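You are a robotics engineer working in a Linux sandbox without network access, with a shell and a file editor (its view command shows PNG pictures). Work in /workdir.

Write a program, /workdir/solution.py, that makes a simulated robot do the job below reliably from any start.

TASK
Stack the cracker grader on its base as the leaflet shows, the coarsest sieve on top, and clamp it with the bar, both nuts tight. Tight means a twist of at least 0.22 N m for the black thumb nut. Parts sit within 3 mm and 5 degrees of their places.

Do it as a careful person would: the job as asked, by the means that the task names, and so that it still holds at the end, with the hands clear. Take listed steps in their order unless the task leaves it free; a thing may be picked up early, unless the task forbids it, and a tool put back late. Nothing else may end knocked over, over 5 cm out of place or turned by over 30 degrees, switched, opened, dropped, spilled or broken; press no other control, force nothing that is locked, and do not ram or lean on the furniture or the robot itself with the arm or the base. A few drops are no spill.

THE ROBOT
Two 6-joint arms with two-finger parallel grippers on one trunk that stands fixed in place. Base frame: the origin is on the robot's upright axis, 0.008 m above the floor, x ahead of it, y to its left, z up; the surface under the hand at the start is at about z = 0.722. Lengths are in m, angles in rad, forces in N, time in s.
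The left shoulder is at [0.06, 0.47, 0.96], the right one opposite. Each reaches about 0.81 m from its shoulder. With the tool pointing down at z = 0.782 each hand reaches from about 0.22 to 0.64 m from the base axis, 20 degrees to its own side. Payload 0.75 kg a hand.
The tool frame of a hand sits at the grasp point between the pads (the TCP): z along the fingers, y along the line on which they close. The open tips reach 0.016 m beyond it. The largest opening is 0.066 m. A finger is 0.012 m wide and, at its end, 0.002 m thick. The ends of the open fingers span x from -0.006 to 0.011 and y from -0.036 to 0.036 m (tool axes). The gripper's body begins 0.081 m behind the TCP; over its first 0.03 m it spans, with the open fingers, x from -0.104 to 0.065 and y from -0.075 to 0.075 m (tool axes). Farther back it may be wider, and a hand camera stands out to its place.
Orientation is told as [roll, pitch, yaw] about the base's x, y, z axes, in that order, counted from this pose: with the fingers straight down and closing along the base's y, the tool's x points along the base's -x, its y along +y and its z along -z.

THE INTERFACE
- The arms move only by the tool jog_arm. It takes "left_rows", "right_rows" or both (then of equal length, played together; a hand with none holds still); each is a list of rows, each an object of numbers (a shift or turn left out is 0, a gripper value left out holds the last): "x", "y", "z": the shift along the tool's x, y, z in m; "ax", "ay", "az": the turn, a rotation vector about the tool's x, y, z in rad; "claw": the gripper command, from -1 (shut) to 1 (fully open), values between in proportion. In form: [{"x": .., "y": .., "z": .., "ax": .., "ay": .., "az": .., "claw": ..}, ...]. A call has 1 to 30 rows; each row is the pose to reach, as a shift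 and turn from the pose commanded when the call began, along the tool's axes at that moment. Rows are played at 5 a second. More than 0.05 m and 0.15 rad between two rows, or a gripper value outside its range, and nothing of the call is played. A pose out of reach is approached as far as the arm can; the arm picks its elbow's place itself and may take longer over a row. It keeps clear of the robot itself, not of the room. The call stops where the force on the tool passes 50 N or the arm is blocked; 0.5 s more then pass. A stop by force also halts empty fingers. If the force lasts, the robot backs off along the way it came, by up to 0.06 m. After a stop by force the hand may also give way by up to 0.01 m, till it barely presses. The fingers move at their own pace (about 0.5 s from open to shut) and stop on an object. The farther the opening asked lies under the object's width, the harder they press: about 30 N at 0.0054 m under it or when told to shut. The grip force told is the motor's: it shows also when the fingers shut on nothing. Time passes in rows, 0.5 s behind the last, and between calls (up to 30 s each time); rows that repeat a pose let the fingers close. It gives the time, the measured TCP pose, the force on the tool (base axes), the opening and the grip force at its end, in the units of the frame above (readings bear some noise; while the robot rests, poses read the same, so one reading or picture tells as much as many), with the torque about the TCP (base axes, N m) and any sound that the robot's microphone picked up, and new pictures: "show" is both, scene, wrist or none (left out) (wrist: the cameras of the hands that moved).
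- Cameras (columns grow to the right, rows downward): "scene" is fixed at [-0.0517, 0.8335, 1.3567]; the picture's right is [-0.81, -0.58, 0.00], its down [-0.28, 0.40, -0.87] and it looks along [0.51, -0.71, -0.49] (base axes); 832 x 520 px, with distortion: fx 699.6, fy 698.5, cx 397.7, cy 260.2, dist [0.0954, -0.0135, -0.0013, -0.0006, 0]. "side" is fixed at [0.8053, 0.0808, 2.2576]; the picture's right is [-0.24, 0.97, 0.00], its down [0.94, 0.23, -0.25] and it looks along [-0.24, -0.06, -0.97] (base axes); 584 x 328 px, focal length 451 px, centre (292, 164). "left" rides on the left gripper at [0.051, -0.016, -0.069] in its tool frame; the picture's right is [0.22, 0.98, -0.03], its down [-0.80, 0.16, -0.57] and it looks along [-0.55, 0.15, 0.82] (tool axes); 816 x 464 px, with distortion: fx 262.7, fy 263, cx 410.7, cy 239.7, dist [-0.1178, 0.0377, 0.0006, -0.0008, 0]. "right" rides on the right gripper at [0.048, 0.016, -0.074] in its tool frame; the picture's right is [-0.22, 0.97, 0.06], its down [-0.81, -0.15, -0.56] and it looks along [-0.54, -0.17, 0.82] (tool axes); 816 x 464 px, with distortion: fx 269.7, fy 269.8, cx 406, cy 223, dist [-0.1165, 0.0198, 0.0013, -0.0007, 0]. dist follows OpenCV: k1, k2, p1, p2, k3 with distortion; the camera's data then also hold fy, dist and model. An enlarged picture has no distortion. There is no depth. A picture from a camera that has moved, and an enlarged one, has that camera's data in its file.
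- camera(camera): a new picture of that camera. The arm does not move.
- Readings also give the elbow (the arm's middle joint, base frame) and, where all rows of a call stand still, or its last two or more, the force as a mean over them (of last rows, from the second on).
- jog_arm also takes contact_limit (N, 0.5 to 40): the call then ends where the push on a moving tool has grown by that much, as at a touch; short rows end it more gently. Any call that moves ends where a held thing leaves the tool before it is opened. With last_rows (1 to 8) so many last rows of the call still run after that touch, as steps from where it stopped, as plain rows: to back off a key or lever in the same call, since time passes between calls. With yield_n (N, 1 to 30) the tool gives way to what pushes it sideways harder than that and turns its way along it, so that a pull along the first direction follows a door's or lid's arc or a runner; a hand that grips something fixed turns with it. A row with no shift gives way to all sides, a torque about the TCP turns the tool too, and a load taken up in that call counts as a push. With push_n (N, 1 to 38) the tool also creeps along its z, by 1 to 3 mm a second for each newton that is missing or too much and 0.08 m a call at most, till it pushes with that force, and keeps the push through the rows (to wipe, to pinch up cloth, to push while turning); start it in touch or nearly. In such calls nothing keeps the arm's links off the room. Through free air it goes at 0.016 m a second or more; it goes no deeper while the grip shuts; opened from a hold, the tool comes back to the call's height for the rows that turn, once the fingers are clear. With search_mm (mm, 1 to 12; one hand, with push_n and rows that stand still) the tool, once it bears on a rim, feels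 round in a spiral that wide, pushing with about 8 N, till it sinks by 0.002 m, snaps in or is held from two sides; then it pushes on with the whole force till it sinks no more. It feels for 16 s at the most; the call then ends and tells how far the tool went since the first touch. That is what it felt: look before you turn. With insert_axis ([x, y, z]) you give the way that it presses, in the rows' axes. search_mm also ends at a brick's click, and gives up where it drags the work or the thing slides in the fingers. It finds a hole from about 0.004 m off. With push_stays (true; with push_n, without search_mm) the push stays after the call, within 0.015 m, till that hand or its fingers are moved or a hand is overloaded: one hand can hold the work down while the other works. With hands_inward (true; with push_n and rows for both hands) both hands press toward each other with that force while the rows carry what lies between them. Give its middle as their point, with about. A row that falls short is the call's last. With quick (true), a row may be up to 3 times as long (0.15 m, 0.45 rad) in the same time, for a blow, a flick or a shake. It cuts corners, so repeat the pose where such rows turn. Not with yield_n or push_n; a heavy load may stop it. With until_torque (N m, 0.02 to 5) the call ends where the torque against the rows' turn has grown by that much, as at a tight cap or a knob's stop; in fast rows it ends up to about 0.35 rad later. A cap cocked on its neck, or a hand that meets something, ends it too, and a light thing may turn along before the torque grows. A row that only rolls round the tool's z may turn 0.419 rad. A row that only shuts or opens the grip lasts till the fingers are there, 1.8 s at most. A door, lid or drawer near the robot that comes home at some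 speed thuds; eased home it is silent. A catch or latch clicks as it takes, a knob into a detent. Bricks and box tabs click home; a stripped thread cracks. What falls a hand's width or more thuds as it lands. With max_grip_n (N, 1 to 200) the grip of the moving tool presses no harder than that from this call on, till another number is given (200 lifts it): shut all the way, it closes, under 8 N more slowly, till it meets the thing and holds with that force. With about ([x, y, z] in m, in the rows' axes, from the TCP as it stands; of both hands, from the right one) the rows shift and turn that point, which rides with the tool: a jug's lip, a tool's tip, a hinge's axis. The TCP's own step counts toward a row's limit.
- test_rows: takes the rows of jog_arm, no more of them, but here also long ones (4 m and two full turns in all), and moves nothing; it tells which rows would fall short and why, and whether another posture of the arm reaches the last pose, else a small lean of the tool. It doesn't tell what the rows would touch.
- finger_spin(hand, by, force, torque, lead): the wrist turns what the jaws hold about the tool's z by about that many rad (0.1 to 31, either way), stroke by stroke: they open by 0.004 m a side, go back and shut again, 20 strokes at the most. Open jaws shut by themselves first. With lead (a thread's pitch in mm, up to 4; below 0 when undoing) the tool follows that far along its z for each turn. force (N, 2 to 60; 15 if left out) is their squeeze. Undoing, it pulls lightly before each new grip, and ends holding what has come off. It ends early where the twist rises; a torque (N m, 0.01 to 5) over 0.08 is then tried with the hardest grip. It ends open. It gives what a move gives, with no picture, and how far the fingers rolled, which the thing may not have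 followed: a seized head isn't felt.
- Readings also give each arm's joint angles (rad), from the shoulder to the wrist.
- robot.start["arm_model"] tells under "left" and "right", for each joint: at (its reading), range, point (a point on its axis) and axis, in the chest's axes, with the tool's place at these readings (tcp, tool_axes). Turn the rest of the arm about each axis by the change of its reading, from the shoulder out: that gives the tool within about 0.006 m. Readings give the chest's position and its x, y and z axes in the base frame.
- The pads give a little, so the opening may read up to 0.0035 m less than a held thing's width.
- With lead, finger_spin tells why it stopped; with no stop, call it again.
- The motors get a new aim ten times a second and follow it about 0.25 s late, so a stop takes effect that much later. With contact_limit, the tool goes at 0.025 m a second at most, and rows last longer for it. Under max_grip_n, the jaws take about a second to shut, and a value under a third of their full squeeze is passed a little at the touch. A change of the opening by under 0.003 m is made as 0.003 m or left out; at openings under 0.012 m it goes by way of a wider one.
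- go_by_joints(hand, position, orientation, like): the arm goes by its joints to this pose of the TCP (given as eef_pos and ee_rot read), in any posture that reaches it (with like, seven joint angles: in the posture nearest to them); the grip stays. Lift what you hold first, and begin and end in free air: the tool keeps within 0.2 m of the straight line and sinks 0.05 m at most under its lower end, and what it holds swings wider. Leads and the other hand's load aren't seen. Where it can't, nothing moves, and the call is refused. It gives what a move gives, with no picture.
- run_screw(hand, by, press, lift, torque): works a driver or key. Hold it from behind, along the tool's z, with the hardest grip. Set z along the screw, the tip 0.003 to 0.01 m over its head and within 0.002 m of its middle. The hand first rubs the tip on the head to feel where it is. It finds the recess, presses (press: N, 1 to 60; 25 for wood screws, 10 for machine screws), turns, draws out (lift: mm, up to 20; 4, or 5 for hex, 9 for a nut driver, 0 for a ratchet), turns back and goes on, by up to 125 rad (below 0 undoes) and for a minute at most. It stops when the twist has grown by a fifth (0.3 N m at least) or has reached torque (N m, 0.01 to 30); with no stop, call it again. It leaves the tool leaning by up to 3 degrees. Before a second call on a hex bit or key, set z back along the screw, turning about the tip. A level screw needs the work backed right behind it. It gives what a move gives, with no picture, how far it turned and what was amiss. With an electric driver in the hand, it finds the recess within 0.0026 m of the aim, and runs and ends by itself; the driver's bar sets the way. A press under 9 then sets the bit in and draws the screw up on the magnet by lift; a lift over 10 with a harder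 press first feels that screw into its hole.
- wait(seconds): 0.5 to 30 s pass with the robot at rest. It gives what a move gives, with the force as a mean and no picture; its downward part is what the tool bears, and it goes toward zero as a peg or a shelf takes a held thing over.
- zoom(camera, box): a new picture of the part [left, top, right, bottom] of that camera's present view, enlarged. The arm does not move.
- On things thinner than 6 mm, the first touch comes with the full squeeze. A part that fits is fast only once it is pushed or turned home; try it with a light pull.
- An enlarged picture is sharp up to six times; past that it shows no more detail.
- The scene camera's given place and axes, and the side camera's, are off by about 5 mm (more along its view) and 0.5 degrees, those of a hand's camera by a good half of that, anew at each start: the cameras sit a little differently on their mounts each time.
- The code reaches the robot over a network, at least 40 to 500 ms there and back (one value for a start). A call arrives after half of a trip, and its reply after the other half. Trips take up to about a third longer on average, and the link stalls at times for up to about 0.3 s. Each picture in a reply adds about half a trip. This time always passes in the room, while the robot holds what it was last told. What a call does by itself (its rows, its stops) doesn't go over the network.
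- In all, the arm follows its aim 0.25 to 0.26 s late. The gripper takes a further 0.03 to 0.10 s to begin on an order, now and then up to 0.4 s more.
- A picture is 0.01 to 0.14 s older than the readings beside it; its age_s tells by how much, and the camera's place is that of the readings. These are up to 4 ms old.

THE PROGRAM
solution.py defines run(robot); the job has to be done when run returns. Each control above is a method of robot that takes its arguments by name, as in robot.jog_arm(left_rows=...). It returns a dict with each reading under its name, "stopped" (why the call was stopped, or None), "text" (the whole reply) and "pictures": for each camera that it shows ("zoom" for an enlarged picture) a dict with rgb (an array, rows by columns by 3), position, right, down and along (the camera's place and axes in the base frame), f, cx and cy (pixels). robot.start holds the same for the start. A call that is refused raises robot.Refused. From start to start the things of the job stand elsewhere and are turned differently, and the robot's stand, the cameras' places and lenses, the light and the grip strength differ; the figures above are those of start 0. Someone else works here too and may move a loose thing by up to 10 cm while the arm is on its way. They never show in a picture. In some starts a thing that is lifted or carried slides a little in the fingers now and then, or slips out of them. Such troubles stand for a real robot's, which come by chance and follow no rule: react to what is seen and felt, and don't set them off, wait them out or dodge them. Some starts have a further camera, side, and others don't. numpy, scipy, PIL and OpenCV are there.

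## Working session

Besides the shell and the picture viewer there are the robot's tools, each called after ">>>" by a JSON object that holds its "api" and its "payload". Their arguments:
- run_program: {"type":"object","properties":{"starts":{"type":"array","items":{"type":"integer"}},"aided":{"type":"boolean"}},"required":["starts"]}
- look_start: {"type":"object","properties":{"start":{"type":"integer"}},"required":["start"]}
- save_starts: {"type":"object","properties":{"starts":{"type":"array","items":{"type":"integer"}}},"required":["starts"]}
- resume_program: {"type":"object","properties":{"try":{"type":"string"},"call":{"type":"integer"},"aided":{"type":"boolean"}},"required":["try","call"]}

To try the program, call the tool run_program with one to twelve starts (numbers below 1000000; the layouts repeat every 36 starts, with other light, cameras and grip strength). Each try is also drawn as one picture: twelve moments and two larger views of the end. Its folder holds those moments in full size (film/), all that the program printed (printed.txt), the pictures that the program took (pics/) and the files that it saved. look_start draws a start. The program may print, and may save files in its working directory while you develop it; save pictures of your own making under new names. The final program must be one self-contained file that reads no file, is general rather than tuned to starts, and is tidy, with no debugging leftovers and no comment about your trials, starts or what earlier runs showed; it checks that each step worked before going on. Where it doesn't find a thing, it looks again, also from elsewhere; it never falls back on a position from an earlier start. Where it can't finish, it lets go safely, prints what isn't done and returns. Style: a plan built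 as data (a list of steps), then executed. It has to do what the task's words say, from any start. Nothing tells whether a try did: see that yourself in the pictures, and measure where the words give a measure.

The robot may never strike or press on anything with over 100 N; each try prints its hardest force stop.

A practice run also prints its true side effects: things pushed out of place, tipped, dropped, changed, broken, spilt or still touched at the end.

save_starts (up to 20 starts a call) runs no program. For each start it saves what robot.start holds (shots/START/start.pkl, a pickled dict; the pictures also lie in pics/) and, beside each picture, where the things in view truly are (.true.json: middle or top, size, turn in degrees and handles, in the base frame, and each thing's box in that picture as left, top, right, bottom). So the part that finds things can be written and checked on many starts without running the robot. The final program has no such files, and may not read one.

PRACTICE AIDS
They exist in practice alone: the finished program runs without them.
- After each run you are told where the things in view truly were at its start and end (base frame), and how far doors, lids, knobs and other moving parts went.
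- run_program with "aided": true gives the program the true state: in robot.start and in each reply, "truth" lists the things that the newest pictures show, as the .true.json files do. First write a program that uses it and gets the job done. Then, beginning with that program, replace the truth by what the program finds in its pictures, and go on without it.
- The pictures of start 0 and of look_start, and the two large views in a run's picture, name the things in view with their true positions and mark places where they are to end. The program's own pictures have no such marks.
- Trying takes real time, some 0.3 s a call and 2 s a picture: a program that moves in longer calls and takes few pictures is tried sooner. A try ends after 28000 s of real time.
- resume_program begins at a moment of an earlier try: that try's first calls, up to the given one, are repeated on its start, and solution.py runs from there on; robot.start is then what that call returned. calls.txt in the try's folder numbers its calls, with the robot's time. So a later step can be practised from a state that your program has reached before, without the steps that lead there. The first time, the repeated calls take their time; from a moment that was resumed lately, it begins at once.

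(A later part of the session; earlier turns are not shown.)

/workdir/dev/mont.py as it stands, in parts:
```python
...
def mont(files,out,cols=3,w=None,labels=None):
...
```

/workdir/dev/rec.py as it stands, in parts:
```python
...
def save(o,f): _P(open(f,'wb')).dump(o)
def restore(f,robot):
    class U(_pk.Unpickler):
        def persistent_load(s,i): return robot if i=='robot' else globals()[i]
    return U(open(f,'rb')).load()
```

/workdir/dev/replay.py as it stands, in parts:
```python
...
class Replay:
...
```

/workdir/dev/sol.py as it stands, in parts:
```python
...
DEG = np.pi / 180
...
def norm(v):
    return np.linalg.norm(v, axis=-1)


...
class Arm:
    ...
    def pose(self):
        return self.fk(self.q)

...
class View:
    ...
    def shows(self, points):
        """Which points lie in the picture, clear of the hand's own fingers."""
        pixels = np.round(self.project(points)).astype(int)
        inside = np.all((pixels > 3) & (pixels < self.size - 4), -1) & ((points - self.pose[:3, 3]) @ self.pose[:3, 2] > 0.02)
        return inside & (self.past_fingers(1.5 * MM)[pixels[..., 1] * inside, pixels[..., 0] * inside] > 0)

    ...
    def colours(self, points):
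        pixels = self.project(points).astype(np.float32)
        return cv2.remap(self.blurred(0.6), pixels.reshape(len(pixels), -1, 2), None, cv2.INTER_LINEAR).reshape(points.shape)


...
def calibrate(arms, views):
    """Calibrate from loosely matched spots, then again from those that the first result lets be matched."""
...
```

```bash
cd /workdir && cat src/e_fit.py src/f_room.py src/g_grip.py
```

```text
# ---------------------------------------------------------------- fitting shapes to pictures

class Scan:
    """A picture's contrast on short lines across the edges of a thing, where it is believed to be.

    `strength[i, j]` is for point i, at `(j - STEPS) * step` across its edge, measured at the thing.
    """
    STEPS = 20

    def __init__(self, view, thing, things, reach):
        self.view, self.thing = view, thing
        eye = view.pose[:3, 3]
        points, directions = thing.edges(eye)
        self.total = len(points)
        shown = view.shows(points) & ~hidden_by(things, view.balls, eye, points, thing)
        self.points, directions = points[shown], directions[shown]
        self.normals = unit(np.cross(self.points - eye, directions))
        if len(self.points) < 6:
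            self.points = self.points[:0]
            return
        pixels = view.project(self.points)
        along = unit(view.project(self.points + 1e-4 * directions) - pixels)
        across = along[:, ::-1] * [1, -1]
        across = across * np.sum(across * (view.project(self.points + 1e-4 * self.normals) - pixels), 1)[:, None] / 1e-4
        self.pixel = 1 / np.median(norm(across))
        self.step = max(reach / self.STEPS, self.pixel / 2)
        blur = max(0.7, 0.7 * self.step / self.pixel)
        spots = (pixels[:, None] + across[:, None] * self.step * np.arange(-self.STEPS - 1, self.STEPS + 2)[:, None])
        picture = view.blurred(round(blur, 1))
        colours = np.mean([cv2.remap(picture, (spots + 2 * blur * k * along[:, None]).astype(np.float32), None,
                                     cv2.INTER_LINEAR, borderMode=cv2.BORDER_REPLICATE) for k in range(-2, 3)], 0)
        change = norm(colours[:, 2:] - colours[:, :-2]) * np.hypot(blur, 0.9) * self.pixel / self.step
        self.contrast = change / np.sqrt(0.3 + colours[:, 1:-1].mean(2) / 150)
        self.strength = self.contrast ** 2 / (self.contrast ** 2 + 12 * self.contrast + 40)

    def slope(self, origin):
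        """How the points move across their edges with a shift, and a turn about `origin`."""
        return np.hstack([self.normals, np.cross(self.points - origin, self.normals)])

    def peaks(self):
        """For each point the places of its five sharpest edges, and their strengths."""
        before, here, after = self.contrast[:, :-2], self.contrast[:, 1:-1], self.contrast[:, 2:]
        strength = self.strength[:, 1:-1] * (here >= before) * (here > after)
        between = np.clip(0.5 * (after - before) / np.maximum(2 * here - before - after, 1e-6), -0.5, 0.5)
        best = np.argsort(-strength, 1)[:, :5]
        return (best + 1 - self.STEPS + np.take_along_axis(between, best, 1)) * self.step, np.take_along_axis(strength, best, 1)


def scans_of(thing, views, things, reach):
    things = things if thing in things else things + [thing]
    return [scan for view in views if len((scan := Scan(view, thing, things, reach)).points)]


def search(thing, doubt, views, things):
    """Move a thing to the pose, within about twice `doubt`, at which its edges meet the most contrast."""
    random = np.random.default_rng(0)
    reach = 2.2 * np.hypot(max(doubt[:3]), max(doubt[3:6]) * max(thing.radius, thing.height)) + 1.5 * MM
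    scans = scans_of(thing, views, things, reach)
    best = np.zeros((1, 6))
    for spread in (1.0, 0.4, 0.16, 0.06):
        tried = best[random.integers(len(best), size=1200)] + spread * random.normal(size=(1200, 6)) * (doubt[:6] > 0)
        tried = np.vstack([best, tried])
        score = -0.006 * norm(tried) ** 2 * sum(len(scan.points) for scan in scans)
        for scan in scans:
            width = max(0.1 * reach * spread, 0.35 * MM) / scan.step
            table = ndimage.gaussian_filter1d(ndimage.maximum_filter1d(scan.strength, 2 * int(width) + 1), width)
            table = np.pad(table - table.mean(1, keepdims=True), ((0, 0), (1, 1)))
            column = (tried * doubt[:6]) @ scan.slope(thing.place).T / scan.step + scan.STEPS + 1.5
            score += table[np.arange(len(table)), np.clip(column, 0, table.shape[1] - 1).astype(int)].sum(1)
        best = tried[np.argsort(-score)[:25]]
    if scans:
        thing.pose = nudged(thing.pose, best[0] * doubt[:6])


def refine(doubts, views, things, view_doubt=VIEW_DOUBT, widths=(1.0 * MM, 0.5 * MM, 0.25 * MM)):
    """Fit the poses of some things and of the cameras to the edges in the pictures.

    `doubts` gives for each thing how far it may shift, turn and grow. Sets each thing's `match`, the
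    share of its visible edges that were found, `shown`, the share that was visible, and `doubt`.
    """
    movers = list(doubts)
    spans = np.concatenate([doubts[thing] for thing in movers] + [view_doubt] * len(views))
    state = np.zeros(len(spans))
    starts = [(thing.pose, thing.scale) for thing in movers]
    for width in widths:
        rows = []
        for index, thing in enumerate(movers):
            for scan in scans_of(thing, views, things, 4 * width):
                slope = np.zeros((len(scan.points), len(state)))
                slope[:, 7 * index:][:, :7] = np.c_[scan.slope(thing.place), np.sum(scan.normals * (scan.points - thing.place), 1)]
                slope[:, 7 * len(movers) + 6 * views.index(scan.view):][:, :6] = -scan.slope(scan.view.pose[:3, 3])
                rows.append((slope * spans, *scan.peaks(), np.tile([index, scan.pixel, 1 / scan.total], (len(slope), 1))))
        if not rows:
            for thing in movers:
                thing.match, thing.shown, thing.doubt = 0, 0, doubts[thing]
            return
        slope, places, strength, notes = map(np.vstack, zip(*rows))
        owner, pixel, share = notes.T
        places = places + (slope @ state)[:, None]
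        for looser in (1.6, 1.3, 1, 1, 1, 1):
            miss = places - (slope @ state)[:, None]
            pull = strength * np.exp(-0.5 * (miss / (looser * np.hypot(width, 0.8 * pixel))[:, None]) ** 2)
            weight = pull.max(1) / (0.8 * pixel + 0.3 * MM) ** 2
            miss = np.sum(miss * pull ** 2, 1) / (np.sum(pull ** 2, 1) + 1e-12)
            spread = inv(slope.T @ (slope * weight[:, None]) + np.eye(len(state)))
            state = state + spread @ (slope.T @ (weight * miss) - state)
        change, left = state * spans, np.sqrt(np.diag(spread)) * spans
        for index, (thing, (pose, scale)) in enumerate(zip(movers, starts)):
            thing.pose, thing.scale = nudged(pose, change[7 * index:][:6]), scale * (1 + change[7 * index + 6])
            thing.match = np.minimum(1, pull.max(1)[owner == index] / 0.4).sum() / max(1, np.sum(owner == index))
            thing.shown, thing.doubt = share[owner == index].sum(), left[7 * index:][:7]
        for view, error in zip(views, change[7 * len(movers):].reshape(-1, 6)):
            view.locate(error)


def doubt_of(aside=0.0, up=0.0, tilt=0.0, turn=0.0, size=0.0):
    return np.array([aside, aside, up, tilt, tilt, turn, size])
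# ---------------------------------------------------------------- moving about the room

class Room:
    """The arms, the table's height and the things on it."""

    def __init__(self, arms, table):
        self.arms, self.table, self.things = arms, table, []
        self.obstacles = [Thing("trunk", Shape(boxes=[(200, 620, 0, 845)]), frame(shift=(-0.02, 0, 0)))]

    def other(self, arm):
        return self.arms[arm is self.arms[0]]

    def clearance(self, arm, postures, opening, without=(), load=None, other=False, fingertips=True):
        """How far the arm, and what it holds at `load` (points in the tool's axes), stays from everything."""
        centres, radii = arm.balls(postures, opening)
        if load is not None:
            centres = np.concatenate([centres, carry(arm.fk(postures), load)], -2)
            radii = np.r_[radii, np.full(len(load), 2 * MM)]
        gaps = centres[..., 2] - self.table
        for thing in self.things + self.obstacles:
            if thing not in without and thing.pose is not None:
                gaps = np.minimum(gaps, thing.distance(centres))
        if other:
            theirs, sizes = self.other(arm).balls(self.other(arm).q, WIDEST)
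            for centre, size in zip(theirs[::2], sizes[::2]):
                gaps = np.minimum(gaps, norm(centres - centre) - size - 0.03)
        return (gaps - radii + (not fingertips) * np.maximum(0.018 - 1.6 * radii, 0)).min(-1)

    def travel(self, arm, goal):
        """Go to a posture by a short way that keeps well clear of everything, slowly where it is narrow."""
        load = None if arm.held is None else carry(inv(arm.pose), arm.held.edges(arm.shoulder)[0][::3])

        def gaps(postures):
            return self.clearance(arm, postures, arm.opening, [arm.held], load, other=True)

        ends = np.array([arm.q, goal])
        tools, end_gaps = arm.fk(ends), gaps(ends)

        def risks(postures):
            away = np.array([norm(step_to(tool, arm.fk(postures)) * [1, 1, 1, 0.1, 0.1, 0.1]) for tool in tools])
            least = np.minimum(8 * MM, np.min(end_gaps[:, None] - 1.5 * MM + 0.05 * away, 0))
            gap = gaps(postures)
            return np.where(gap > least, 1 + 8 * np.maximum(1 - gap / 0.035, 0) ** 2, np.inf)

        random = np.random.default_rng(0)
        shifts = np.vstack([np.outer([0.02, 0.045, 0.08, 0.12, 0.17, 0.23], Z), 0.11 * heading(np.arange(16) * np.pi / 8)])
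        mixed = ends[0] + random.uniform(-0.1, 1.1, (120, 1)) * (ends[1] - ends[0]) + [0, -0.15, 0.05, 0, 0, 0]
        mixed += random.normal(size=mixed.shape) * [0.2, 0.25, 0.25, 0.1, 0.2, 0.2] * random.uniform(0.2, 1.3, (120, 1))
        nodes = np.vstack([arm.ik(frame(shift=shifts) @ tool) for tool in tools] + [mixed])
        nodes = np.vstack([ends, nodes[(arm.slack(nodes) > 0) & np.isfinite(risks(nodes))]])
        costs = norm((nodes[:, None] - nodes) * [1, 1, 0.7, 0.4, 0.4, 0.2]) + 0.03

        def stretch(a, b):
            return np.linspace(nodes[a], nodes[b], int(norm((nodes[a] - nodes[b]) * [1, 1, 1, 0.5, 0.5, 0.25]) / 0.02) + 2)[1:]

        checked = set()
        while True:
            lengths, before = dijkstra(costs, indices=0, return_predecessors=True)
            if np.isinf(lengths[1]):
                raise Trouble(f"there is no free way for the {arm.name} arm")
            path = [1]
            while path[0]:
                path.insert(0, before[path[0]])
            legs = list(zip(path, path[1:]))
            if checked.issuperset(legs):
                break
            for leg in set(legs) - checked:
                costs[leg] *= 0.6 * risks(stretch(*leg)).mean()
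                checked.add(leg)
        way = np.vstack([stretch(*leg) for leg in legs])
        arm.follow(way, np.clip(ndimage.minimum_filter1d(gaps(way), 5) / 0.035, 0.25, 1.0 if arm.held else 1.3))

    def vantage(self, arm, points, distance, elevation, own=None, unlike=()):
        """A free posture from which the camera sees the points well, and not along the lines of sight `unlike`."""
        middle = points.mean(0)
        bearing, rise, reach = grid(np.arange(0, 360, 15) * DEG, np.clip(elevation + np.array([-0.2, 0, 0.2, 0.45]), -0.3, 1.5),
                                    distance * np.array([1, 1.3, 1.7, 2.3])).T
        lines = heading(bearing) * np.cos(rise)[:, None] + Z * np.sin(rise)[:, None]
        eyes = middle + reach[:, None] * lines
        postures = arm.ik(looking(arm, eyes[:, None], middle, np.arange(-180, 180, 30) * DEG))
        costs = 0.04 * norm(postures - arm.q) + (abs(rise - elevation) + np.log(reach / distance))[:, None]
        for line in unlike:
            costs += 1.5 * (lines @ unit(line))[:, None] ** 4
        usable = (arm.slack(postures) > 0.05) & (abs(postures[..., 3]) < 1.6)
        usable[usable] = self.clearance(arm, postures[usable], arm.opening, other=True) > 0.03
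        costs[~usable] = np.inf
        balls = [self.other(arm).balls(self.other(arm).q, self.other(arm).opening)]
        best, choice = np.inf, None
        for index in np.argsort(costs.min(1)):
            if costs[index].min() >= best:
                break
            cost = costs[index].min() + 2.5 * hidden_by(self.things, balls, eyes[index], points, own).mean()
            if cost < best:
                best, choice = cost, postures[index, costs[index].argmin()]
        if choice is None:
            raise Trouble(f"the {arm.name} hand has no place to look from")
        return choice

    def photo(self, arm, points=None):
        """A new picture from the hand's camera, enlarged around `points` if any are given."""
        balls = [self.other(arm).balls(self.other(arm).q, self.other(arm).opening)]
        if points is None:
            return View(arm, arm.robot.camera(camera=arm.name)["pictures"][arm.name], balls)
        whole = View(arm, arm.robot.start["pictures"][arm.name])
        pixels = whole.lens(carry(inv(arm.pose @ arm.mount), points))
        low = np.clip(pixels.min(0) - 4, 0, whole.size - 60)
        high = np.clip(pixels.max(0) + 4, low + 40, whole.size)
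        return View(arm, arm.robot.zoom(camera=arm.name, box=[int(v) for v in (*low, *high)])["pictures"]["zoom"], balls)
# ---------------------------------------------------------------- choosing grips

# Where the fingertips take each shape (mm, closing along its y), and how far they open before.
HANDLES = {PAN: ((0, 61.2, 18), 0.03), SIEVE: ((0, 61.2, 18), 0.03), LID: ((0, 0, 12), 0.052),
           BAR: ((0, 0, 2.5), 0.046), NUT: ((0, 0, 3), 0.05)}
LEANS = np.arange(-45, 46, 7.5) * DEG


def grips_on(thing):
    """The tool's poses in the thing's frame for every lean and either way round, and those leans."""
    lean, flip = grid(LEANS, (0, np.pi)).T
    tips = MM * (thing.scale * np.array(HANDLES[thing.shape][0]) + np.outer(5 * abs(np.sin(lean)), Z))
    return frame(about(Y, lean) @ about(Z, flip) @ FINGERS_DOWN, tips) @ frame(shift=-FINGERTIP), lean


def alike(thing, pose):
    """The poses in which a thing looks the same as in this one."""
    return pose @ frame(about(Z, np.arange(0, 360, 10 if thing.shape.round else 180) * DEG))


def efforts(room, arm, thing, pose, height):
    """How awkward each grip is at each alike pose, when it is reached from `height` above; inf where it cannot be done."""
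    tools = alike(thing, pose) @ grips_on(thing)[0][:, None]
    postures = arm.ik(raised(tools, np.linspace(0, height, int(height / 0.025) + 2)[:, None, None]))
    slack = arm.slack(postures).min(0)
    usable = (slack > 0) & (np.ptp(postures, axis=0).max(-1) < 1)
    gaps = np.zeros(slack.shape)
    gaps[usable] = room.clearance(arm, postures[:, usable], HANDLES[thing.shape][1], [thing], fingertips=False).min(0)
    effort = 2 * np.maximum(0.5 - slack, 0) ** 2 + 0.15 * abs(postures[0, ..., 3]) + 3 * np.maximum(1 - gaps / 0.02, 0) ** 2
    return np.where(gaps > MM, effort, np.inf)
```

```bash
cd /workdir && for f in dev/rec.py dev/tools.py dev/exp.py dev/exp_nut.py dev/off.py dev/build.py dev/lg dev/t4.py dev/mont.py; do echo "#### $f"; cat $f; done; ls runs; ls runs/019_start37
```

```text
#### dev/rec.py
# ---- development harness
import pickle as _pk, time as _time, sys as _sys, traceback as _tb
np.set_printoptions(precision=2,suppress=True,linewidth=220)
class Recorder:
    def __init__(s,robot,start=None):
        s._r=robot; s.start=start or robot.start; s.Refused=robot.Refused; s.f=open('rec.pkl','wb'); s.n=0; s.truth=robot.start.get('truth'); s.last=robot.start
        _pk.dump(s.start,s.f)
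    def __getattr__(s,name):
        def call(**kw):
            try: r=getattr(s._r,name)(**kw)
            except s.Refused as e:
                _pk.dump((name,kw,str(e)),s.f); raise
            s.n+=1
            d=dict(r); d['pictures']={k:{a:b for a,b in p.items() if a!='rgb'} for k,p in (r.get('pictures') or {}).items()}
            _pk.dump((name,kw,d),s.f); s.f.flush()
            if 'truth' in r: s.truth=r['truth']
            if 'time' in r: s.last=r
            odd=[k+': '+str(r[k]) for k in r if name not in('zoom','camera') and not k.startswith(('left','right','chest','time','text','truth','pictures')) and (r[k] or k!='stopped')]
            if odd: print('   [call',s.n,name,odd,']')
            return r
        return call
    def true(s,name): return [(t['centre'],t['yaw'],t['tilt']) for t in s.truth or [] if name in t['name'] and 'yaw' in t]
def harness(f):
    def run(robot):
        old=_sys.stdout; _sys.stdout=open('log.txt','w',1); t=_time.time()
        try: f(robot)
        except Exception: _tb.print_exc(file=_sys.stdout); print('EXC',file=old)
        print('real time',_time.time()-t,'cpu',_time.process_time())
        _sys.stdout=old
    return run
SH={'grader base':BASE,'crumb pan':PAN,'medium sieve':SIEVE,'fine sieve':SIEVE,'coarse sieve':SIEVE,'grader lid':LID,'clamp bar':BAR,'black thumb nut':NUT}
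def true_room(arms,truth):
    b=[t for t in truth if t['name']=='grader base'][0]; sc=(sum(b['size'])/0.556)
    room=Room(arms,b['foot_top_z'][0]+0.008)
    for t in truth:
        if t['name'] in SH:
            sh=SH[t['name']]; room.things.append(Thing(t['name'],sh,frame(about(Z,t['yaw']*DEG),[*t['centre'][:2],(t['centre'][2]+sum(t['foot_top_z']))/3-sh.height*sc/2]),sc))
    return room
import types as _types
class _P(_pk.Pickler):
    def persistent_id(s,o):
        if isinstance(o,Recorder) or type(o).__name__=='Replay': return 'robot'
        if isinstance(o,type) and globals().get(o.__name__) is o and o.__name__ not in('Rotation',): return o.__name__
        if isinstance(o,Shape):
            for k,v in globals().items():
                if v is o and k.isupper(): return k
def save(o,f): _P(open(f,'wb')).dump(o)
def restore(f,robot):
    class U(_pk.Unpickler):
        def persistent_load(s,i): return robot if i=='robot' else globals()[i]
    return U(open(f,'rb')).load()
#### dev/tools.py
def pts(t,pad=0.008): 
    p=t.edges(t.place+[0.3,0,0.3])[0]; return p+pad*unit(p-p.mean(0))
def draw(v,ths,allth=None,crop=False,gamma=0.8):
    im=((v.rgb[...,::-1]/255.)**gamma*255).astype(np.uint8).copy();U=[]
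    for t in ths:
        for sc in scans_of(t,[v],list(allth or ths),0.002):
            pl,stg=sc.peaks(); good=(stg*np.exp(-.5*(pl/np.hypot(.00025,.8*sc.pixel))**2)).max(1)>0.25
            U.append((v.project(sc.points),good))
    k=1;o=np.zeros(2)
    if crop and U:
        A=np.vstack([u for u,_ in U]);c=(A.min(0)+A.max(0))/2;k=min(4,*(v.size/(np.ptp(A,axis=0)+30)));o=v.size/2-k*c
        im=cv2.warpAffine(im,np.array([[k,0,o[0]],[0,k,o[1]]]),tuple(map(int,v.size)),flags=cv2.INTER_CUBIC)
    for us,good in U:
        for u,g in zip(us*k+o,good): cv2.circle(im,tuple(int(x*16) for x in u),22,(0,255,0) if g else (255,0,255),-1,cv2.LINE_AA,4)
    return im
def state(a,tag='',name=None):
    r=a.reply; print(a.robot.n,tag,a.name,'tip',carry(a.pose,FINGERTIP)*1000,'lag',(a.aim-a.read)*1000,'open',round(a.opening*1000,1),'grip',r[a.name+'_gripper_force'],'F',r[a.name+'_force'],'T',r[a.name+'_torque'],a.robot.true(name) if name else '')
def plan(room,a,t,seat,h):
    G,lean=grips_on(t); e0=efforts(room,a,t,t.pose,0.04); e1=efforts(room,a,t,seat,h)
    c=e0.min(1)+e1.min(1)+1.5*lean**2; g=c.argmin(); print('plan',t.name,a.name,c[g],lean[g]/DEG,g%2,e0[g].min(),e1[g].min())
    return c[g],G[g],alike(t,t.pose)[e0[g].argmin()],alike(t,seat)[e1[g].argmin()]
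def fit(room,t,views,d,tag,vd=VIEW_DOUBT*0):
    p=t.pose; search(t,d,views,room.things); refine({t:d},views,room.things,vd); print('fit',tag,t.name,step_to(p,t.pose)*1000,round(t.match,2),round(t.shown,2),t.doubt*1000)
    for i,v in enumerate(views): cv2.imwrite(f'd{v.arm.robot.n:03d}_{tag}{i}.png',draw(v,[t],room.things))
def pick(room,a,t,G):
    a.open_to(HANDLES[t.shape][1]); room.travel(a,a.ik(raised(t.pose@G,0.04)))
    fit(room,t,[room.photo(a,pts(t) if t.shape is NUT else None)],doubt_of(.003,.0015,0,0 if t.shape.round else .02),'pre')
    print('settle',a.settle(raised(t.pose@G,0.03),within=.001)); a.glide(t.pose@G); print('settle',a.settle(t.pose@G,within=.0007)); state(a,'at',t.name)
    a.open_to(0); state(a,'shut',t.name); a.send([a.aim]*3); state(a,'shut',t.name)
    a.held,a.hold=t,inv(a.pose)@t.pose
    a.glide(raised(a.pose,0.03)); v=room.photo(a,pts(t) if t.shape is NUT else None); state(a,'up',t.name)
    fit(room,t,[v],doubt_of(.002,.002,0.005,0 if t.shape.round else .02),'held'); a.hold=inv(a.pose)@t.pose
def names(room): 
    N={t.name.split()[0] if 'sieve' in t.name else t.name.split()[-1]:t for t in room.things}; N['nut0']=room.things[-2]; return N
def resume(robot,run,f='end.pkl'):
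    d=f'/workdir/runs/{run}/'; robot=Recorder(robot,_pk.load(open(d+'rec.pkl','rb'))); room=restore(d+f,robot); return (robot,room,*room.arms,names(room))
def jfit(room,D,views,tag,vd=VIEW_DOUBT*3):
    P={t:t.pose for t in D}
    refine(D,views,room.things,vd,(.002,.001,.0005,.00025))
    for t in D: print('jfit',tag,t.name,step_to(P[t],t.pose)*1000,round(t.match,2),round(t.shown,2),t.doubt*1000)
    for i,v in enumerate(views): cv2.imwrite(f'd{v.arm.robot.n:03d}_{tag}{i}.png',draw(v,list(D),room.things))
def put(room,a,seat,under):
    t=a.held; o=room.other(a)
    room.travel(a,a.ik(raised(seat@inv(a.hold),0.02))); print(a.settle(raised(seat,.015),a.hold,within=.001))
    room.travel(o,room.vantage(o,pts(t),0.2,0.45,t))
    v=room.photo(o,np.vstack([pts(t,.02),pts(t,.02)-.03*Z])); state(a,'over',t.name)
    jfit(room,{t:doubt_of(.002,.002,0.02),**{u:doubt_of() for u in under}},[v,room.photo(a)],'over'); a.hold=inv(a.pose)@t.pose
    print(a.settle(raised(seat,.010),a.hold,span=.05)); state(a,'over',t.name)
    a.glide(raised(seat,-.002)@inv(a.hold),learn=False); state(a,'down',t.name); print('miss',step_to(seat,t.pose)*1000)
    a.held=None; t.pose=seat; a.open_to(HANDLES[t.shape][1]-.012); state(a,'open',t.name); a.glide(raised(a.pose,.035))
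    v=room.photo(o,np.vstack([pts(t,.02),pts(t,.02)-.03*Z])); state(a,'left',t.name)
    jfit(room,{t:doubt_of(.001,.001,0.02),**{u:doubt_of() for u in under}},[v,room.photo(a)],'after'); t.pose=seat
#### dev/exp.py
@harness
def run(robot):
    robot=Recorder(robot)
    arms=[Arm(robot,h) for h in('left','right')]; views=[]; room=Room(arms,0.74)
    for a in arms: a.aim_anew(); a.follow([a.q+[0,-0.15,0.0,0,0.1,0],on_side(a,REST)])
    for a in arms:
        for q in on_side(a,SURVEY): a.follow([q],1.3); views.append(room.photo(a))
        a.follow([on_side(a,REST)],1.3)
    save((room,views),'end.pkl'); print(robot.n)
#### dev/exp_nut.py
@harness
def run(robot):
    robot,room,L,R,N=resume(robot,'017_start0'); b=N['base']; under=[N[n] for n in('base','pan','medium','fine','coarse','lid','bar')]
    t=N['nut0']; a=R; seat=room.seat; P=b.at([85,0,206])+grid(*[(-.02,.02)]*3); V=[]
    def see(tag):
        v=room.photo(L,P); V.append(v); w=room.photo(a,P); refine({t:doubt_of(.002,.002,0.03),**{u:doubt_of() for u in under}},[v,w],room.things,VIEW_DOUBT*3,(.002,.001,.0005,.00025))
        print('  nut',step_to(seat,t.pose)[:5]*1000,round(t.match,2),robot.true('grader base')); cv2.imwrite(f'd{robot.n:03d}_{tag}.png',draw(v,[t],room.things))
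    def tool(ang,h): return raised(seat,h)@frame(about(Z,ang))@inv(a.hold)
    see('a'); h=t.place[2]-seat[2,3]; n=0
    for k in range(40):
        a.follow(a.ik(tool(np.linspace(-.9 if k else -.6,.75,20),h)),1.5,opening=.038)
        a.follow(a.ik(tool(np.linspace(.75,-.9,20),h)),1.3,False,opening=0); h=max(h-1.65/6.283*.00118,0)
        r=a.reply; print(robot.n,r['time'],round(h*1000,1),(a.aim-a.read)*1000,round(a.opening*1000,1),r['right_torque'],robot.true('nut')[0],robot.true('grader base'),round(_time.time()%1000))
        if k%8==7: t.pose=raised(seat,h); see('run'); h=t.place[2]-seat[2,3]; save(room,f's{robot.n}.pkl')
        n+=r['right_torque'][2]>0.25
        if n>2: break
    a.open_to(.038); t.pose=raised(seat,h); see('end')
    save(room,'end.pkl'); print(robot.n)
#### dev/off.py
import sys,time; sys.path.insert(0,'/workdir/dev')
from replay import *
from mont import mont
import build
exec(build.source()); exec(open('/workdir/dev/rec.py').read()); exec(open('/workdir/dev/tools.py').read())
def rect(t,v,side,r0,r1,z0,z1,k=24,cx=0):
    e=t.local(v.pose[:3,3])/MM-[cx,0,0]; rr=np.arange(r0,r1,1/k); zz=np.arange(z1,z0,-1/k)
    a=np.arctan2(e[1],e[0])+side*np.arccos(rr/norm(e[:2]))
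    P=t.at((heading(a)*rr[:,None])[None]+Z*zz[:,None,None]+[cx,0,0])
    im=((cv2.remap(v.rgb,v.project(P).astype(np.float32),None,cv2.INTER_CUBIC)[...,::-1]/255.)**0.6*255).astype(np.uint8).copy()
    st=1 if k>15 else 2 if k>7 else 5
    for r in range(r0,r1,st):
        for z in range(z0,z1,st): cv2.circle(im,((r-r0)*k,(z1-z)*k),2 if r%5==0 and z%5==0 else 1,(0,255,255),-1)
        if r%(2*st)==0: cv2.putText(im,str(r),((r-r0)*k-8,12),0,.4,(0,0,255))
    for z in range(z0,z1,2*st): cv2.putText(im,str(z),(2,(z1-z)*k+4),0,.4,(0,0,255))
    return im
#### dev/build.py
import glob
def source(): return '\n\n'.join(open(f).read().rstrip('\n')+'\n' for f in sorted(glob.glob('/workdir/src/*.py')))
if __name__=='__main__':
    import sys
    s=source(); open('/workdir/dev/sol.py','w').write(s)
    if len(sys.argv)>1:
        for f in sys.argv[1:]:
            if f!='-': s+='\n\n'+open(f).read()
        open('/workdir/solution.py','w').write(s)
#### dev/lg
#!/bin/bash
d=$(ls -d /workdir/runs/$1* | tail -1); grep -v -E "\[0. 0. 0. 0. 0. 0. 0.\]|^settle" $d/log.txt | sed -E 's/ +/ /g; s/\[ /[/g'; tail -1 $d/calls.txt
#### dev/t4.py
import sys,time; sys.path.insert(0,'dev')
import sol
from sol import *
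from replay import *
exec(open('dev/rec.py').read())
def views_of(run):
    R=Replay(run); arms=[Arm(R,h) for h in('left','right')]; A={a.name:a for a in arms}; views=[]
    for n,k,r in R.calls:
        if n=='camera':
            p=r['pictures'][k['camera']]; views.append(View(A[k['camera']],dict(p,rgb=cv2.imread(p['file'])[...,::-1].copy())))
    return R,arms,views
if __name__=='__main__':
    R,arms,views=views_of(sys.argv[1]); print(len(views))
    found=[features(v) for v in views]
    for gate in(.25,.01):
        t=time.time(); S=tracks(views,found,gate); spots,d=adjust_bundle(arms,views,*S,gate); print(len(S[0]),len(spots),d,time.time()-t)
    for a in arms: print(a.offset/DEG,step_to(a.told_mount,a.mount)*1000)
    sol.VIEW_DOUBT=VIEW_DOUBT*6
    spots,d=adjust_bundle(arms,views,*S,.01); S=tracks(views,found,.005); spots,d=adjust_bundle(arms,views,*S,.01); print(len(spots),np.bincount(S[0]))
    for a in arms: a.robot=None
    pickle.dump((arms,views,S,R.start['truth']),open('dev/k.pkl','wb'))
    room=true_room(arms,R.start['truth'])
    for v in views: v.locate=lambda e=0:None
    P=[];Q=[]
    for t in room.things:
        p=t.pose;d=doubt_of(.003,.003,0,0 if t.shape.round else .02)
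        search(t,d,views[::3],room.things);refine({t:d},views,room.things,VIEW_DOUBT*0)
        print(t.name,step_to(p,t.pose)*1000,round(t.match,2)); P.append(p[:3,3]);Q.append(t.place)
    P=np.array(P);Q=np.array(Q);M,s=cv2.estimateAffine3D(Q,P,force_rotation=True); print(s,Rotation.from_matrix(M[:,:3]).as_rotvec()/DEG); print((s*Q@M[:,:3].T+M[:,3]-P)*1000)
    pickle.dump((M,s),open('dev/k2.pkl','wb'))
#### dev/mont.py
import sys,cv2,numpy as np
def mont(files,out,cols=3,w=None,labels=None):
    ims=[cv2.imread(f) if isinstance(f,str) else f for f in files]
    ims=[i if i is not None else np.zeros((100,100,3),np.uint8) for i in ims]
    w=w or ims[0].shape[1]
    h=int(ims[0].shape[0]*w/ims[0].shape[1])
    ims=[cv2.resize(i,(w,h),interpolation=cv2.INTER_AREA if i.shape[1]>w else cv2.INTER_CUBIC) for i in ims]
    for k,i in enumerate(ims):
        l=labels[k] if labels else (files[k] if isinstance(files[k],str) else str(k))
        cv2.putText(i,str(l)[-40:],(4,14),0,0.45,(0,255,255),1)
    while len(ims)%cols: ims.append(np.zeros_like(ims[0]))
    cv2.imwrite(out,np.vstack([np.hstack(ims[r:r+cols]) for r in range(0,len(ims),cols)]))
if __name__=='__main__':
    mont(sys.argv[4:],sys.argv[1],int(sys.argv[2]),int(sys.argv[3]))
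003_start0
005_start0
005_start9
006_start0
007_start7
008_start0
009_start0
009_start36
010_start0
011_start0
012_start0
013_start0
014_start0
015_start0
016_start0
017_start0
018_start0
019_start113
019_start153
019_start194
019_start231
019_start269
019_start310
019_start351
019_start37
019_start388
019_start398
019_start435
019_start76
calls.txt
end.pkl
film
film.png
log.txt
pics
printed.txt
rec.pkl
solution.py
```

```bash
cd /workdir && cat dev/replay.py; ls runs/019_start37/pics | head -60; python3 dev/mont.py /tmp/m.png 4 490 $(ls runs/019_start37/pics/*.png | tail -22)
```

```text
import pickle,glob,cv2,numpy as np,os,sys
np.set_printoptions(precision=2,suppress=True,linewidth=220)
def load(run,pics=True):
    d=run if os.path.isdir(run) else glob.glob(f'/workdir/runs/{run}*')[0]
    f=open(d+'/rec.pkl','rb'); start=pickle.load(f); calls=[]
    while True:
        try: calls.append(pickle.load(f))
        except Exception: break
    files=sorted([x for x in glob.glob(d+'/pics/*.png')],key=lambda x:int(os.path.basename(x).split('_')[0]))
    P=[p for c in calls if not isinstance(c[2],str) for p in c[2]['pictures'].values()]
    files=[x for x in files if not os.path.basename(x).startswith('000_')]
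    files=files[-len(P):] if len(files)>len(P)+1 else files
    for p,x in zip(P,files):
        p['file']=x
        if pics: p['rgb']=cv2.imread(x)[...,::-1].copy()
    return start,calls
class Replay:
    class Refused(Exception): pass
    def __init__(s,run):
        s.start,s.calls=load(run,False); s.n=0; s.truth=s.start.get('truth'); s.last=s.start
    def __getattr__(s,name):
        def call(**kw):
            if s.n>=len(s.calls): raise SystemExit('replay ended')
            n,k,r=s.calls[s.n]; s.n+=1
            if n!=name: raise SystemExit(f'replay diverged at {s.n}: {n} vs {name}')
            if isinstance(r,str): raise s.Refused(r)
            r=dict(r); r['pictures']={c:dict(p,rgb=cv2.imread(p['file'])[...,::-1].copy()) for c,p in r['pictures'].items()}
            if 'truth' in r: s.truth=r['truth']
            if 'time' in r: s.last=r
            return r
        return call
    def true(s,name): return [(t['centre'],t['yaw'],t['tilt']) for t in s.truth or [] if name in t['name'] and 'yaw' in t]
000_left.json
000_left.png
000_right.json
000_right.png
000_scene.json
000_scene.png
000_side.json
000_side.png
008_left.json
008_left.png
010_left.json
010_left.png
013_left.json
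013_left.png
015_left.json
015_left.png
018_left.json
018_left.png
021_left.json
021_left.png
023_left.json
023_left.png
026_left.json
026_left.png
028_left.json
028_left.png
031_left.json
031_left.png
033_left.json
033_left.png
037_right.json
037_right.png
040_right.json
040_right.png
043_right.json
043_right.png
045_right.json
045_right.png
048_right.json
048_right.png
051_right.json
051_right.png
053_right.json
053_right.png
056_right.json
056_right.png
058_right.json
058_right.png
061_right.json
061_right.png
063_right.json
063_right.png
```

View /tmp/m.png

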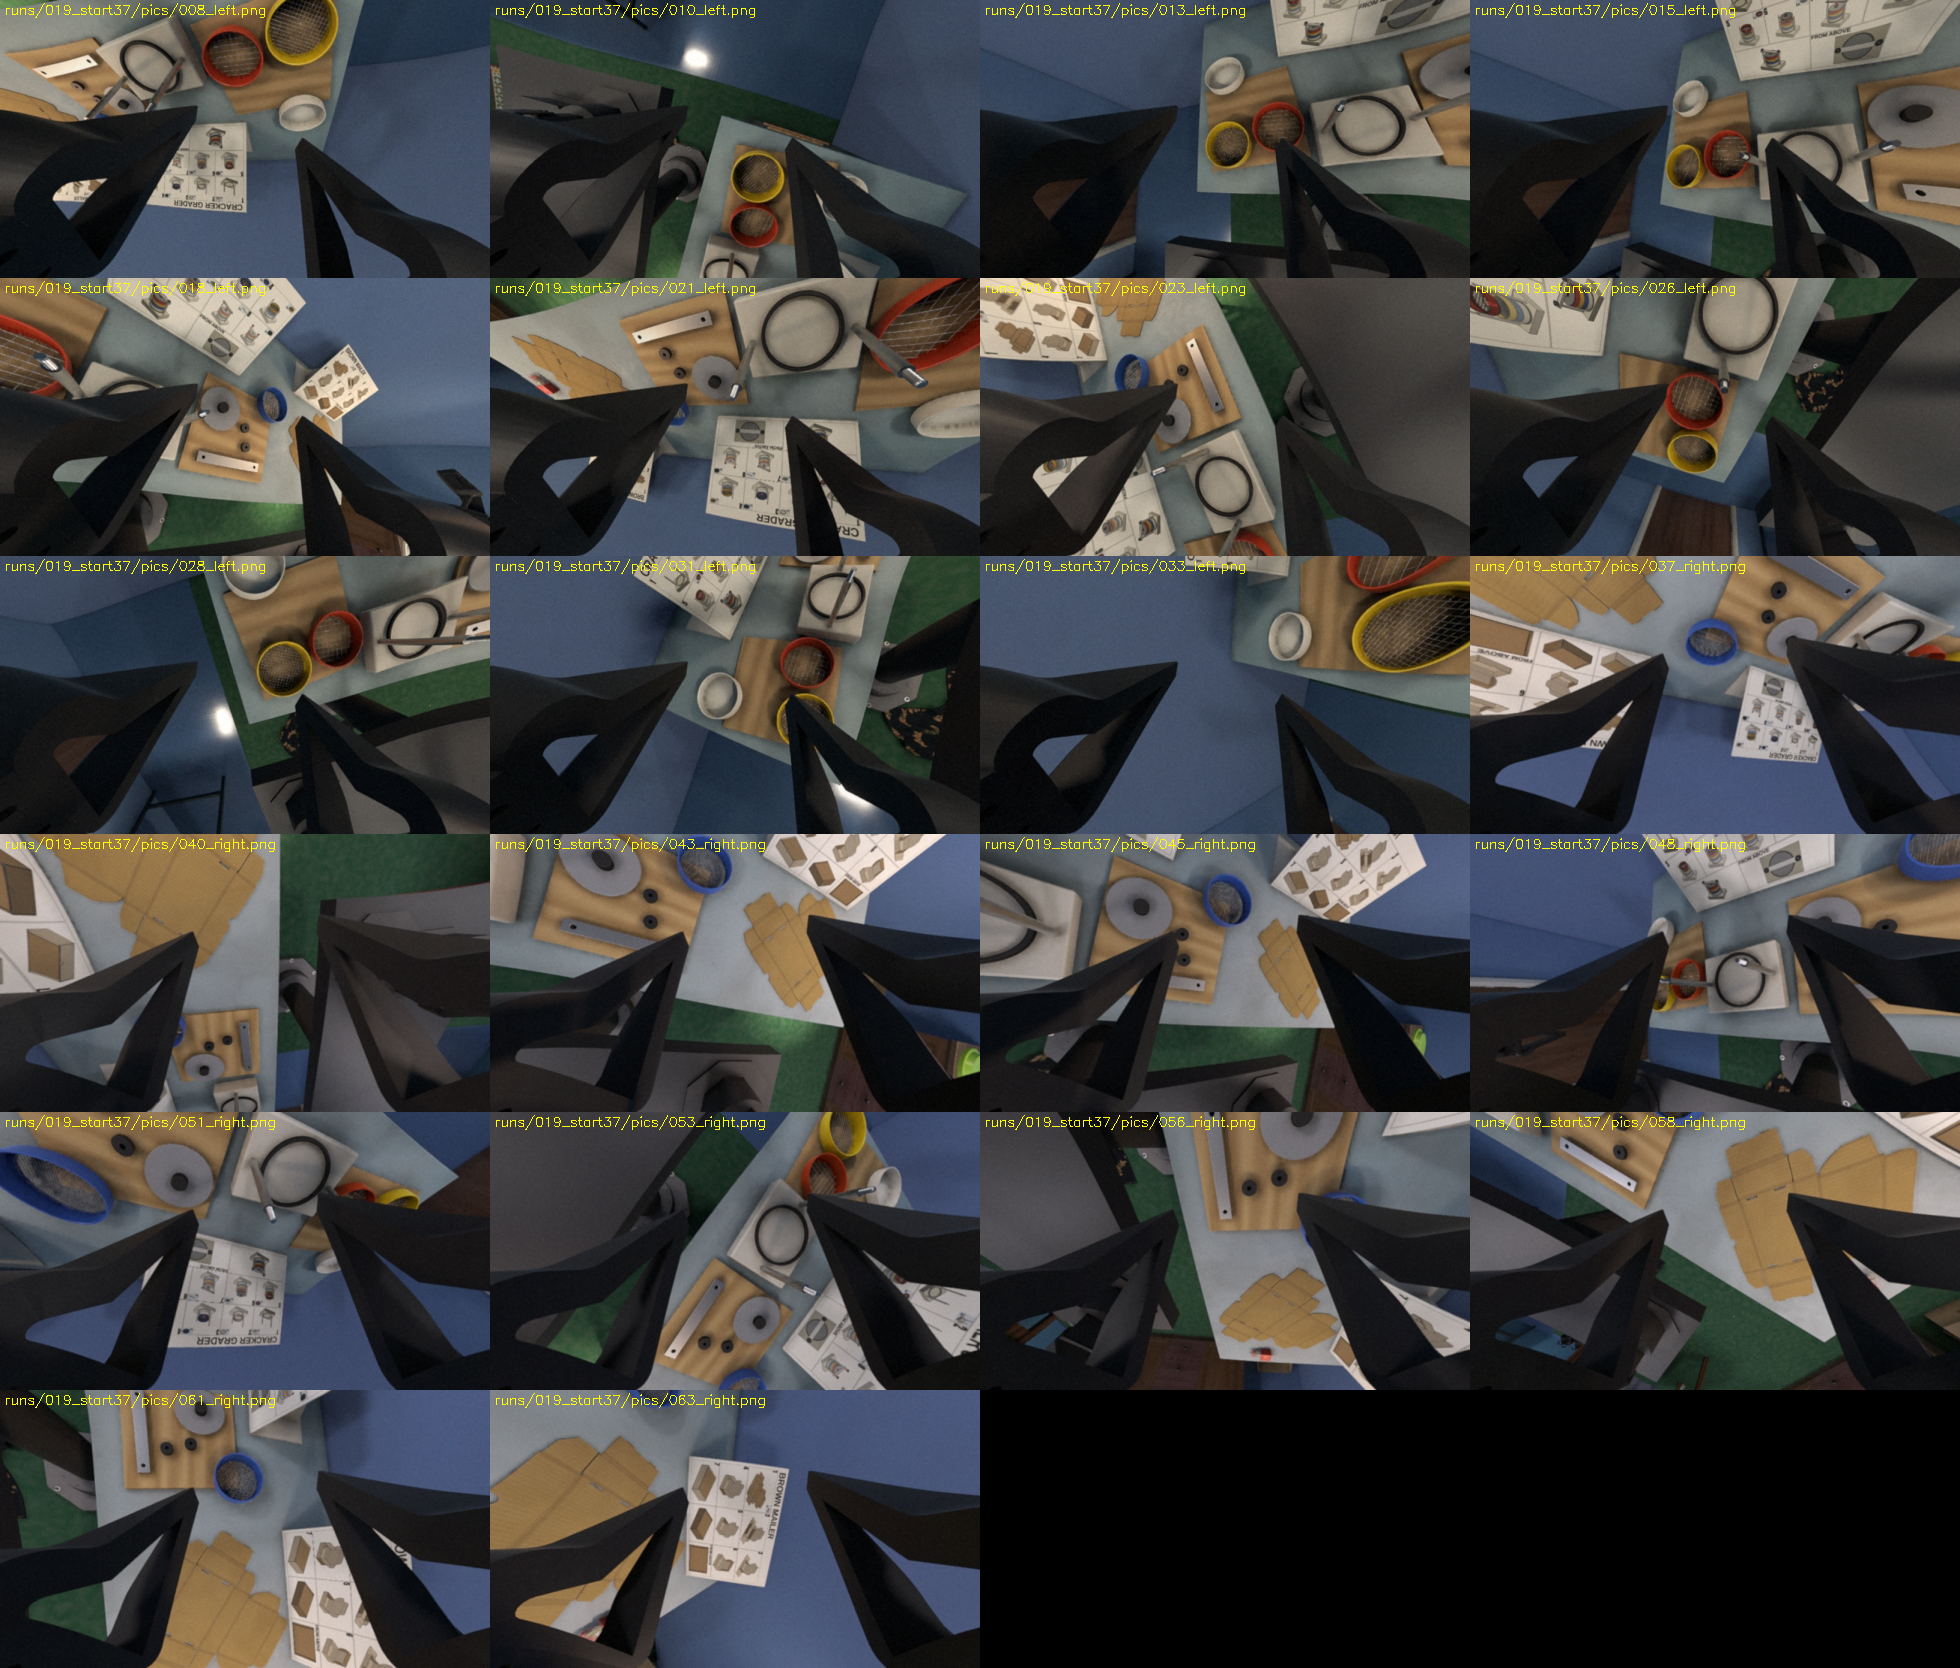

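```bash
cd /workdir && mkdir -p cache && cat > dev/cal_all.py <<'E'
from off import *
for d in sorted(glob.glob('/workdir/runs/019_*')):
    R=Replay(d); room,views=restore(d+'/end.pkl',R); t=time.time()
    spots,doubt=calibrate(room.arms,views)
    print(d[-8:],len(spots),round(doubt*1000,2),[a.offset/DEG for a in room.arms],round(time.time()-t,1),flush=True)
    T={}
    for tr in [R.start['truth']]+[c[2].get('truth') or [] for c in R.calls if not isinstance(c[2],str)]:
        for nm in set(x['name'] for x in tr):
            L=[x for x in tr if x['name']==nm]
            if len(L)>=len(T.get(nm,[])): T[nm]=L
    save((room,views,spots,sum(T.values(),[])),'/workdir/cache/'+d.split('start')[-1]+'.pkl')
E
cd dev && python3 cal_all.py; df -h /workdir | tail -1
```

```text
start113 488 0.71 [array([-1.77,  0.55, -0.32,  4.35, -1.57,  1.37]), array([ 0.55,  0.44, -0.37, -2.76,  0.3 , -0.35])] 5.6
start153 283 0.79 [array([-0.08,  0.57, -0.55, -0.5 , -0.36, -2.77]), array([ 0.36,  0.26,  0.2 , -2.07, -0.16,  2.46])] 5.0
start194 490 0.75 [array([-0.12,  0.64, -0.29,  1.04,  1.34,  3.61]), array([ 1.28,  0.59, -0.26, -3.41,  0.7 ,  1.37])] 3.7
start231 440 0.73 [array([ 0.07,  0.44, -0.61,  0.58,  1.41, -0.15]), array([ 0.55,  0.17, -0.2 , -1.  , -0.28, -2.72])] 4.4
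start269 436 0.71 [array([-0.33, -0.15, -0.2 ,  1.77,  0.18, -0.29]), array([ 0.46, -0.07, -0.54, -0.67, -0.18, -1.27])] 5.4
start310 391 0.79 [array([ 1.04, -0.21, -0.25, -4.08, -0.99,  1.12]), array([-0.64, -0.33,  0.4 ,  0.76, -0.46, -3.18])] 4.6
start351 405 0.77 [array([ 0.19, -0.02, -0.88, -0.67, -0.91, -2.14]), array([-0.52, -0.7 ,  0.18,  1.31, -1.73,  3.09])] 5.0
_start37 384 0.76 [array([-0.62, -0.2 ,  0.39,  0.83, -1.48,  0.49]), array([-1.47,  0.06, -0.36,  3.51,  1.33, -2.68])] 5.6
start388 303 0.74 [array([ 0.61, -0.23, -0.16, -3.97,  0.17, -0.44]), array([-1.25, -0.29,  0.23,  1.59,  3.62, -2.16])] 5.1
start398 276 0.75 [array([-1.09,  0.12,  0.09,  3.51,  2.42,  0.05]), array([-1.6 , -0.23,  0.44,  5.3 ,  1.37, -0.1 ])] 4.8
start435 303 0.79 [array([ 1.26, -0.1 ,  0.27, -2.67,  1.74, -1.87]), array([-0.4 , -0.27,  0.36,  2.63, -0.6 ,  1.99])] 5.6
_start76 353 0.79 [array([ 0.97, -0.83,  0.11, -4.46, -0.83,  2.14]), array([-1.67, -0.71, -0.33,  3.46,  2.38, -0.84])] 4.5
/dev/vda        252G  3.2G   78G   4% /
```

```bash
cd /workdir/dev && cat >> off.py <<'E'
STARTS=sorted(int(os.path.basename(f)[:-4]) for f in glob.glob('/workdir/cache/*.pkl'))
def cached(s): return restore(f'/workdir/cache/{s}.pkl',None)
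E
cat > t11.py <<'E'
from off import *
ims=[]
for s in STARTS:
    room,views,spots,truth=cached(s)
    xs=np.arange(0.9,0.15,-.002); ys=np.arange(.85,-.75,-.002)
    P=np.stack(np.broadcast_arrays(xs[:,None],ys[None],0.745),-1)
    C=[];t=time.time()
    for v in views:
        c=v.colours(P); c[~v.shows(P)|(norm(P[...,:2]-v.pose[:2,3])>1.5*(v.pose[2,3]-.745))]=np.nan; C.append(c)
    n=np.isfinite(np.array(C)[...,0]).sum(0)
    im=np.nan_to_num(np.nanmedian(C,0))[...,::-1].astype(np.uint8).copy(); im[(n<3)&(np.add.outer(np.arange(len(xs)),np.arange(len(ys)))%6==0)]=255
    ims.append(im); print(s,time.time()-t,[t['name'] for t in truth] if s==37 else '')
mont(ims,'/tmp/m.png',3,660,STARTS)
E
python3 t11.py 2>&1 | grep -v -i warn
```

```text
  im=np.nan_to_num(np.nanmedian(C,0))[...,::-1].astype(np.uint8).copy(); im[(n<3)&(np.add.outer(np.arange(len(xs)),np.arange(len(ys)))%6==0)]=255
37 2.4850735664367676 ['grader parts board', 'grader parts board', 'grader base', 'grader lid', 'crumb pan', 'black thumb nut', 'black thumb nut', 'grader leaflet', 'fine sieve', 'clamp bar', 'coarse sieve', 'medium sieve', 'brown mailer front wall', 'brown mailer left front ear', 'brown mailer left outer wall', 'brown mailer left wall top', 'brown mailer', 'brown mailer right front ear', 'brown mailer right outer wall', 'brown mailer left inner wall', 'brown mailer left back ear']
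76 2.0402421951293945 
113 1.9456427097320557 
153 1.9027247428894043 
194 1.9935567378997803 
231 1.7939414978027344 
269 1.7961483001708984 
310 2.0595788955688477 
351 1.8038532733917236 
388 2.0221691131591797 
398 1.8185627460479736 
435 2.1302926540374756 
```

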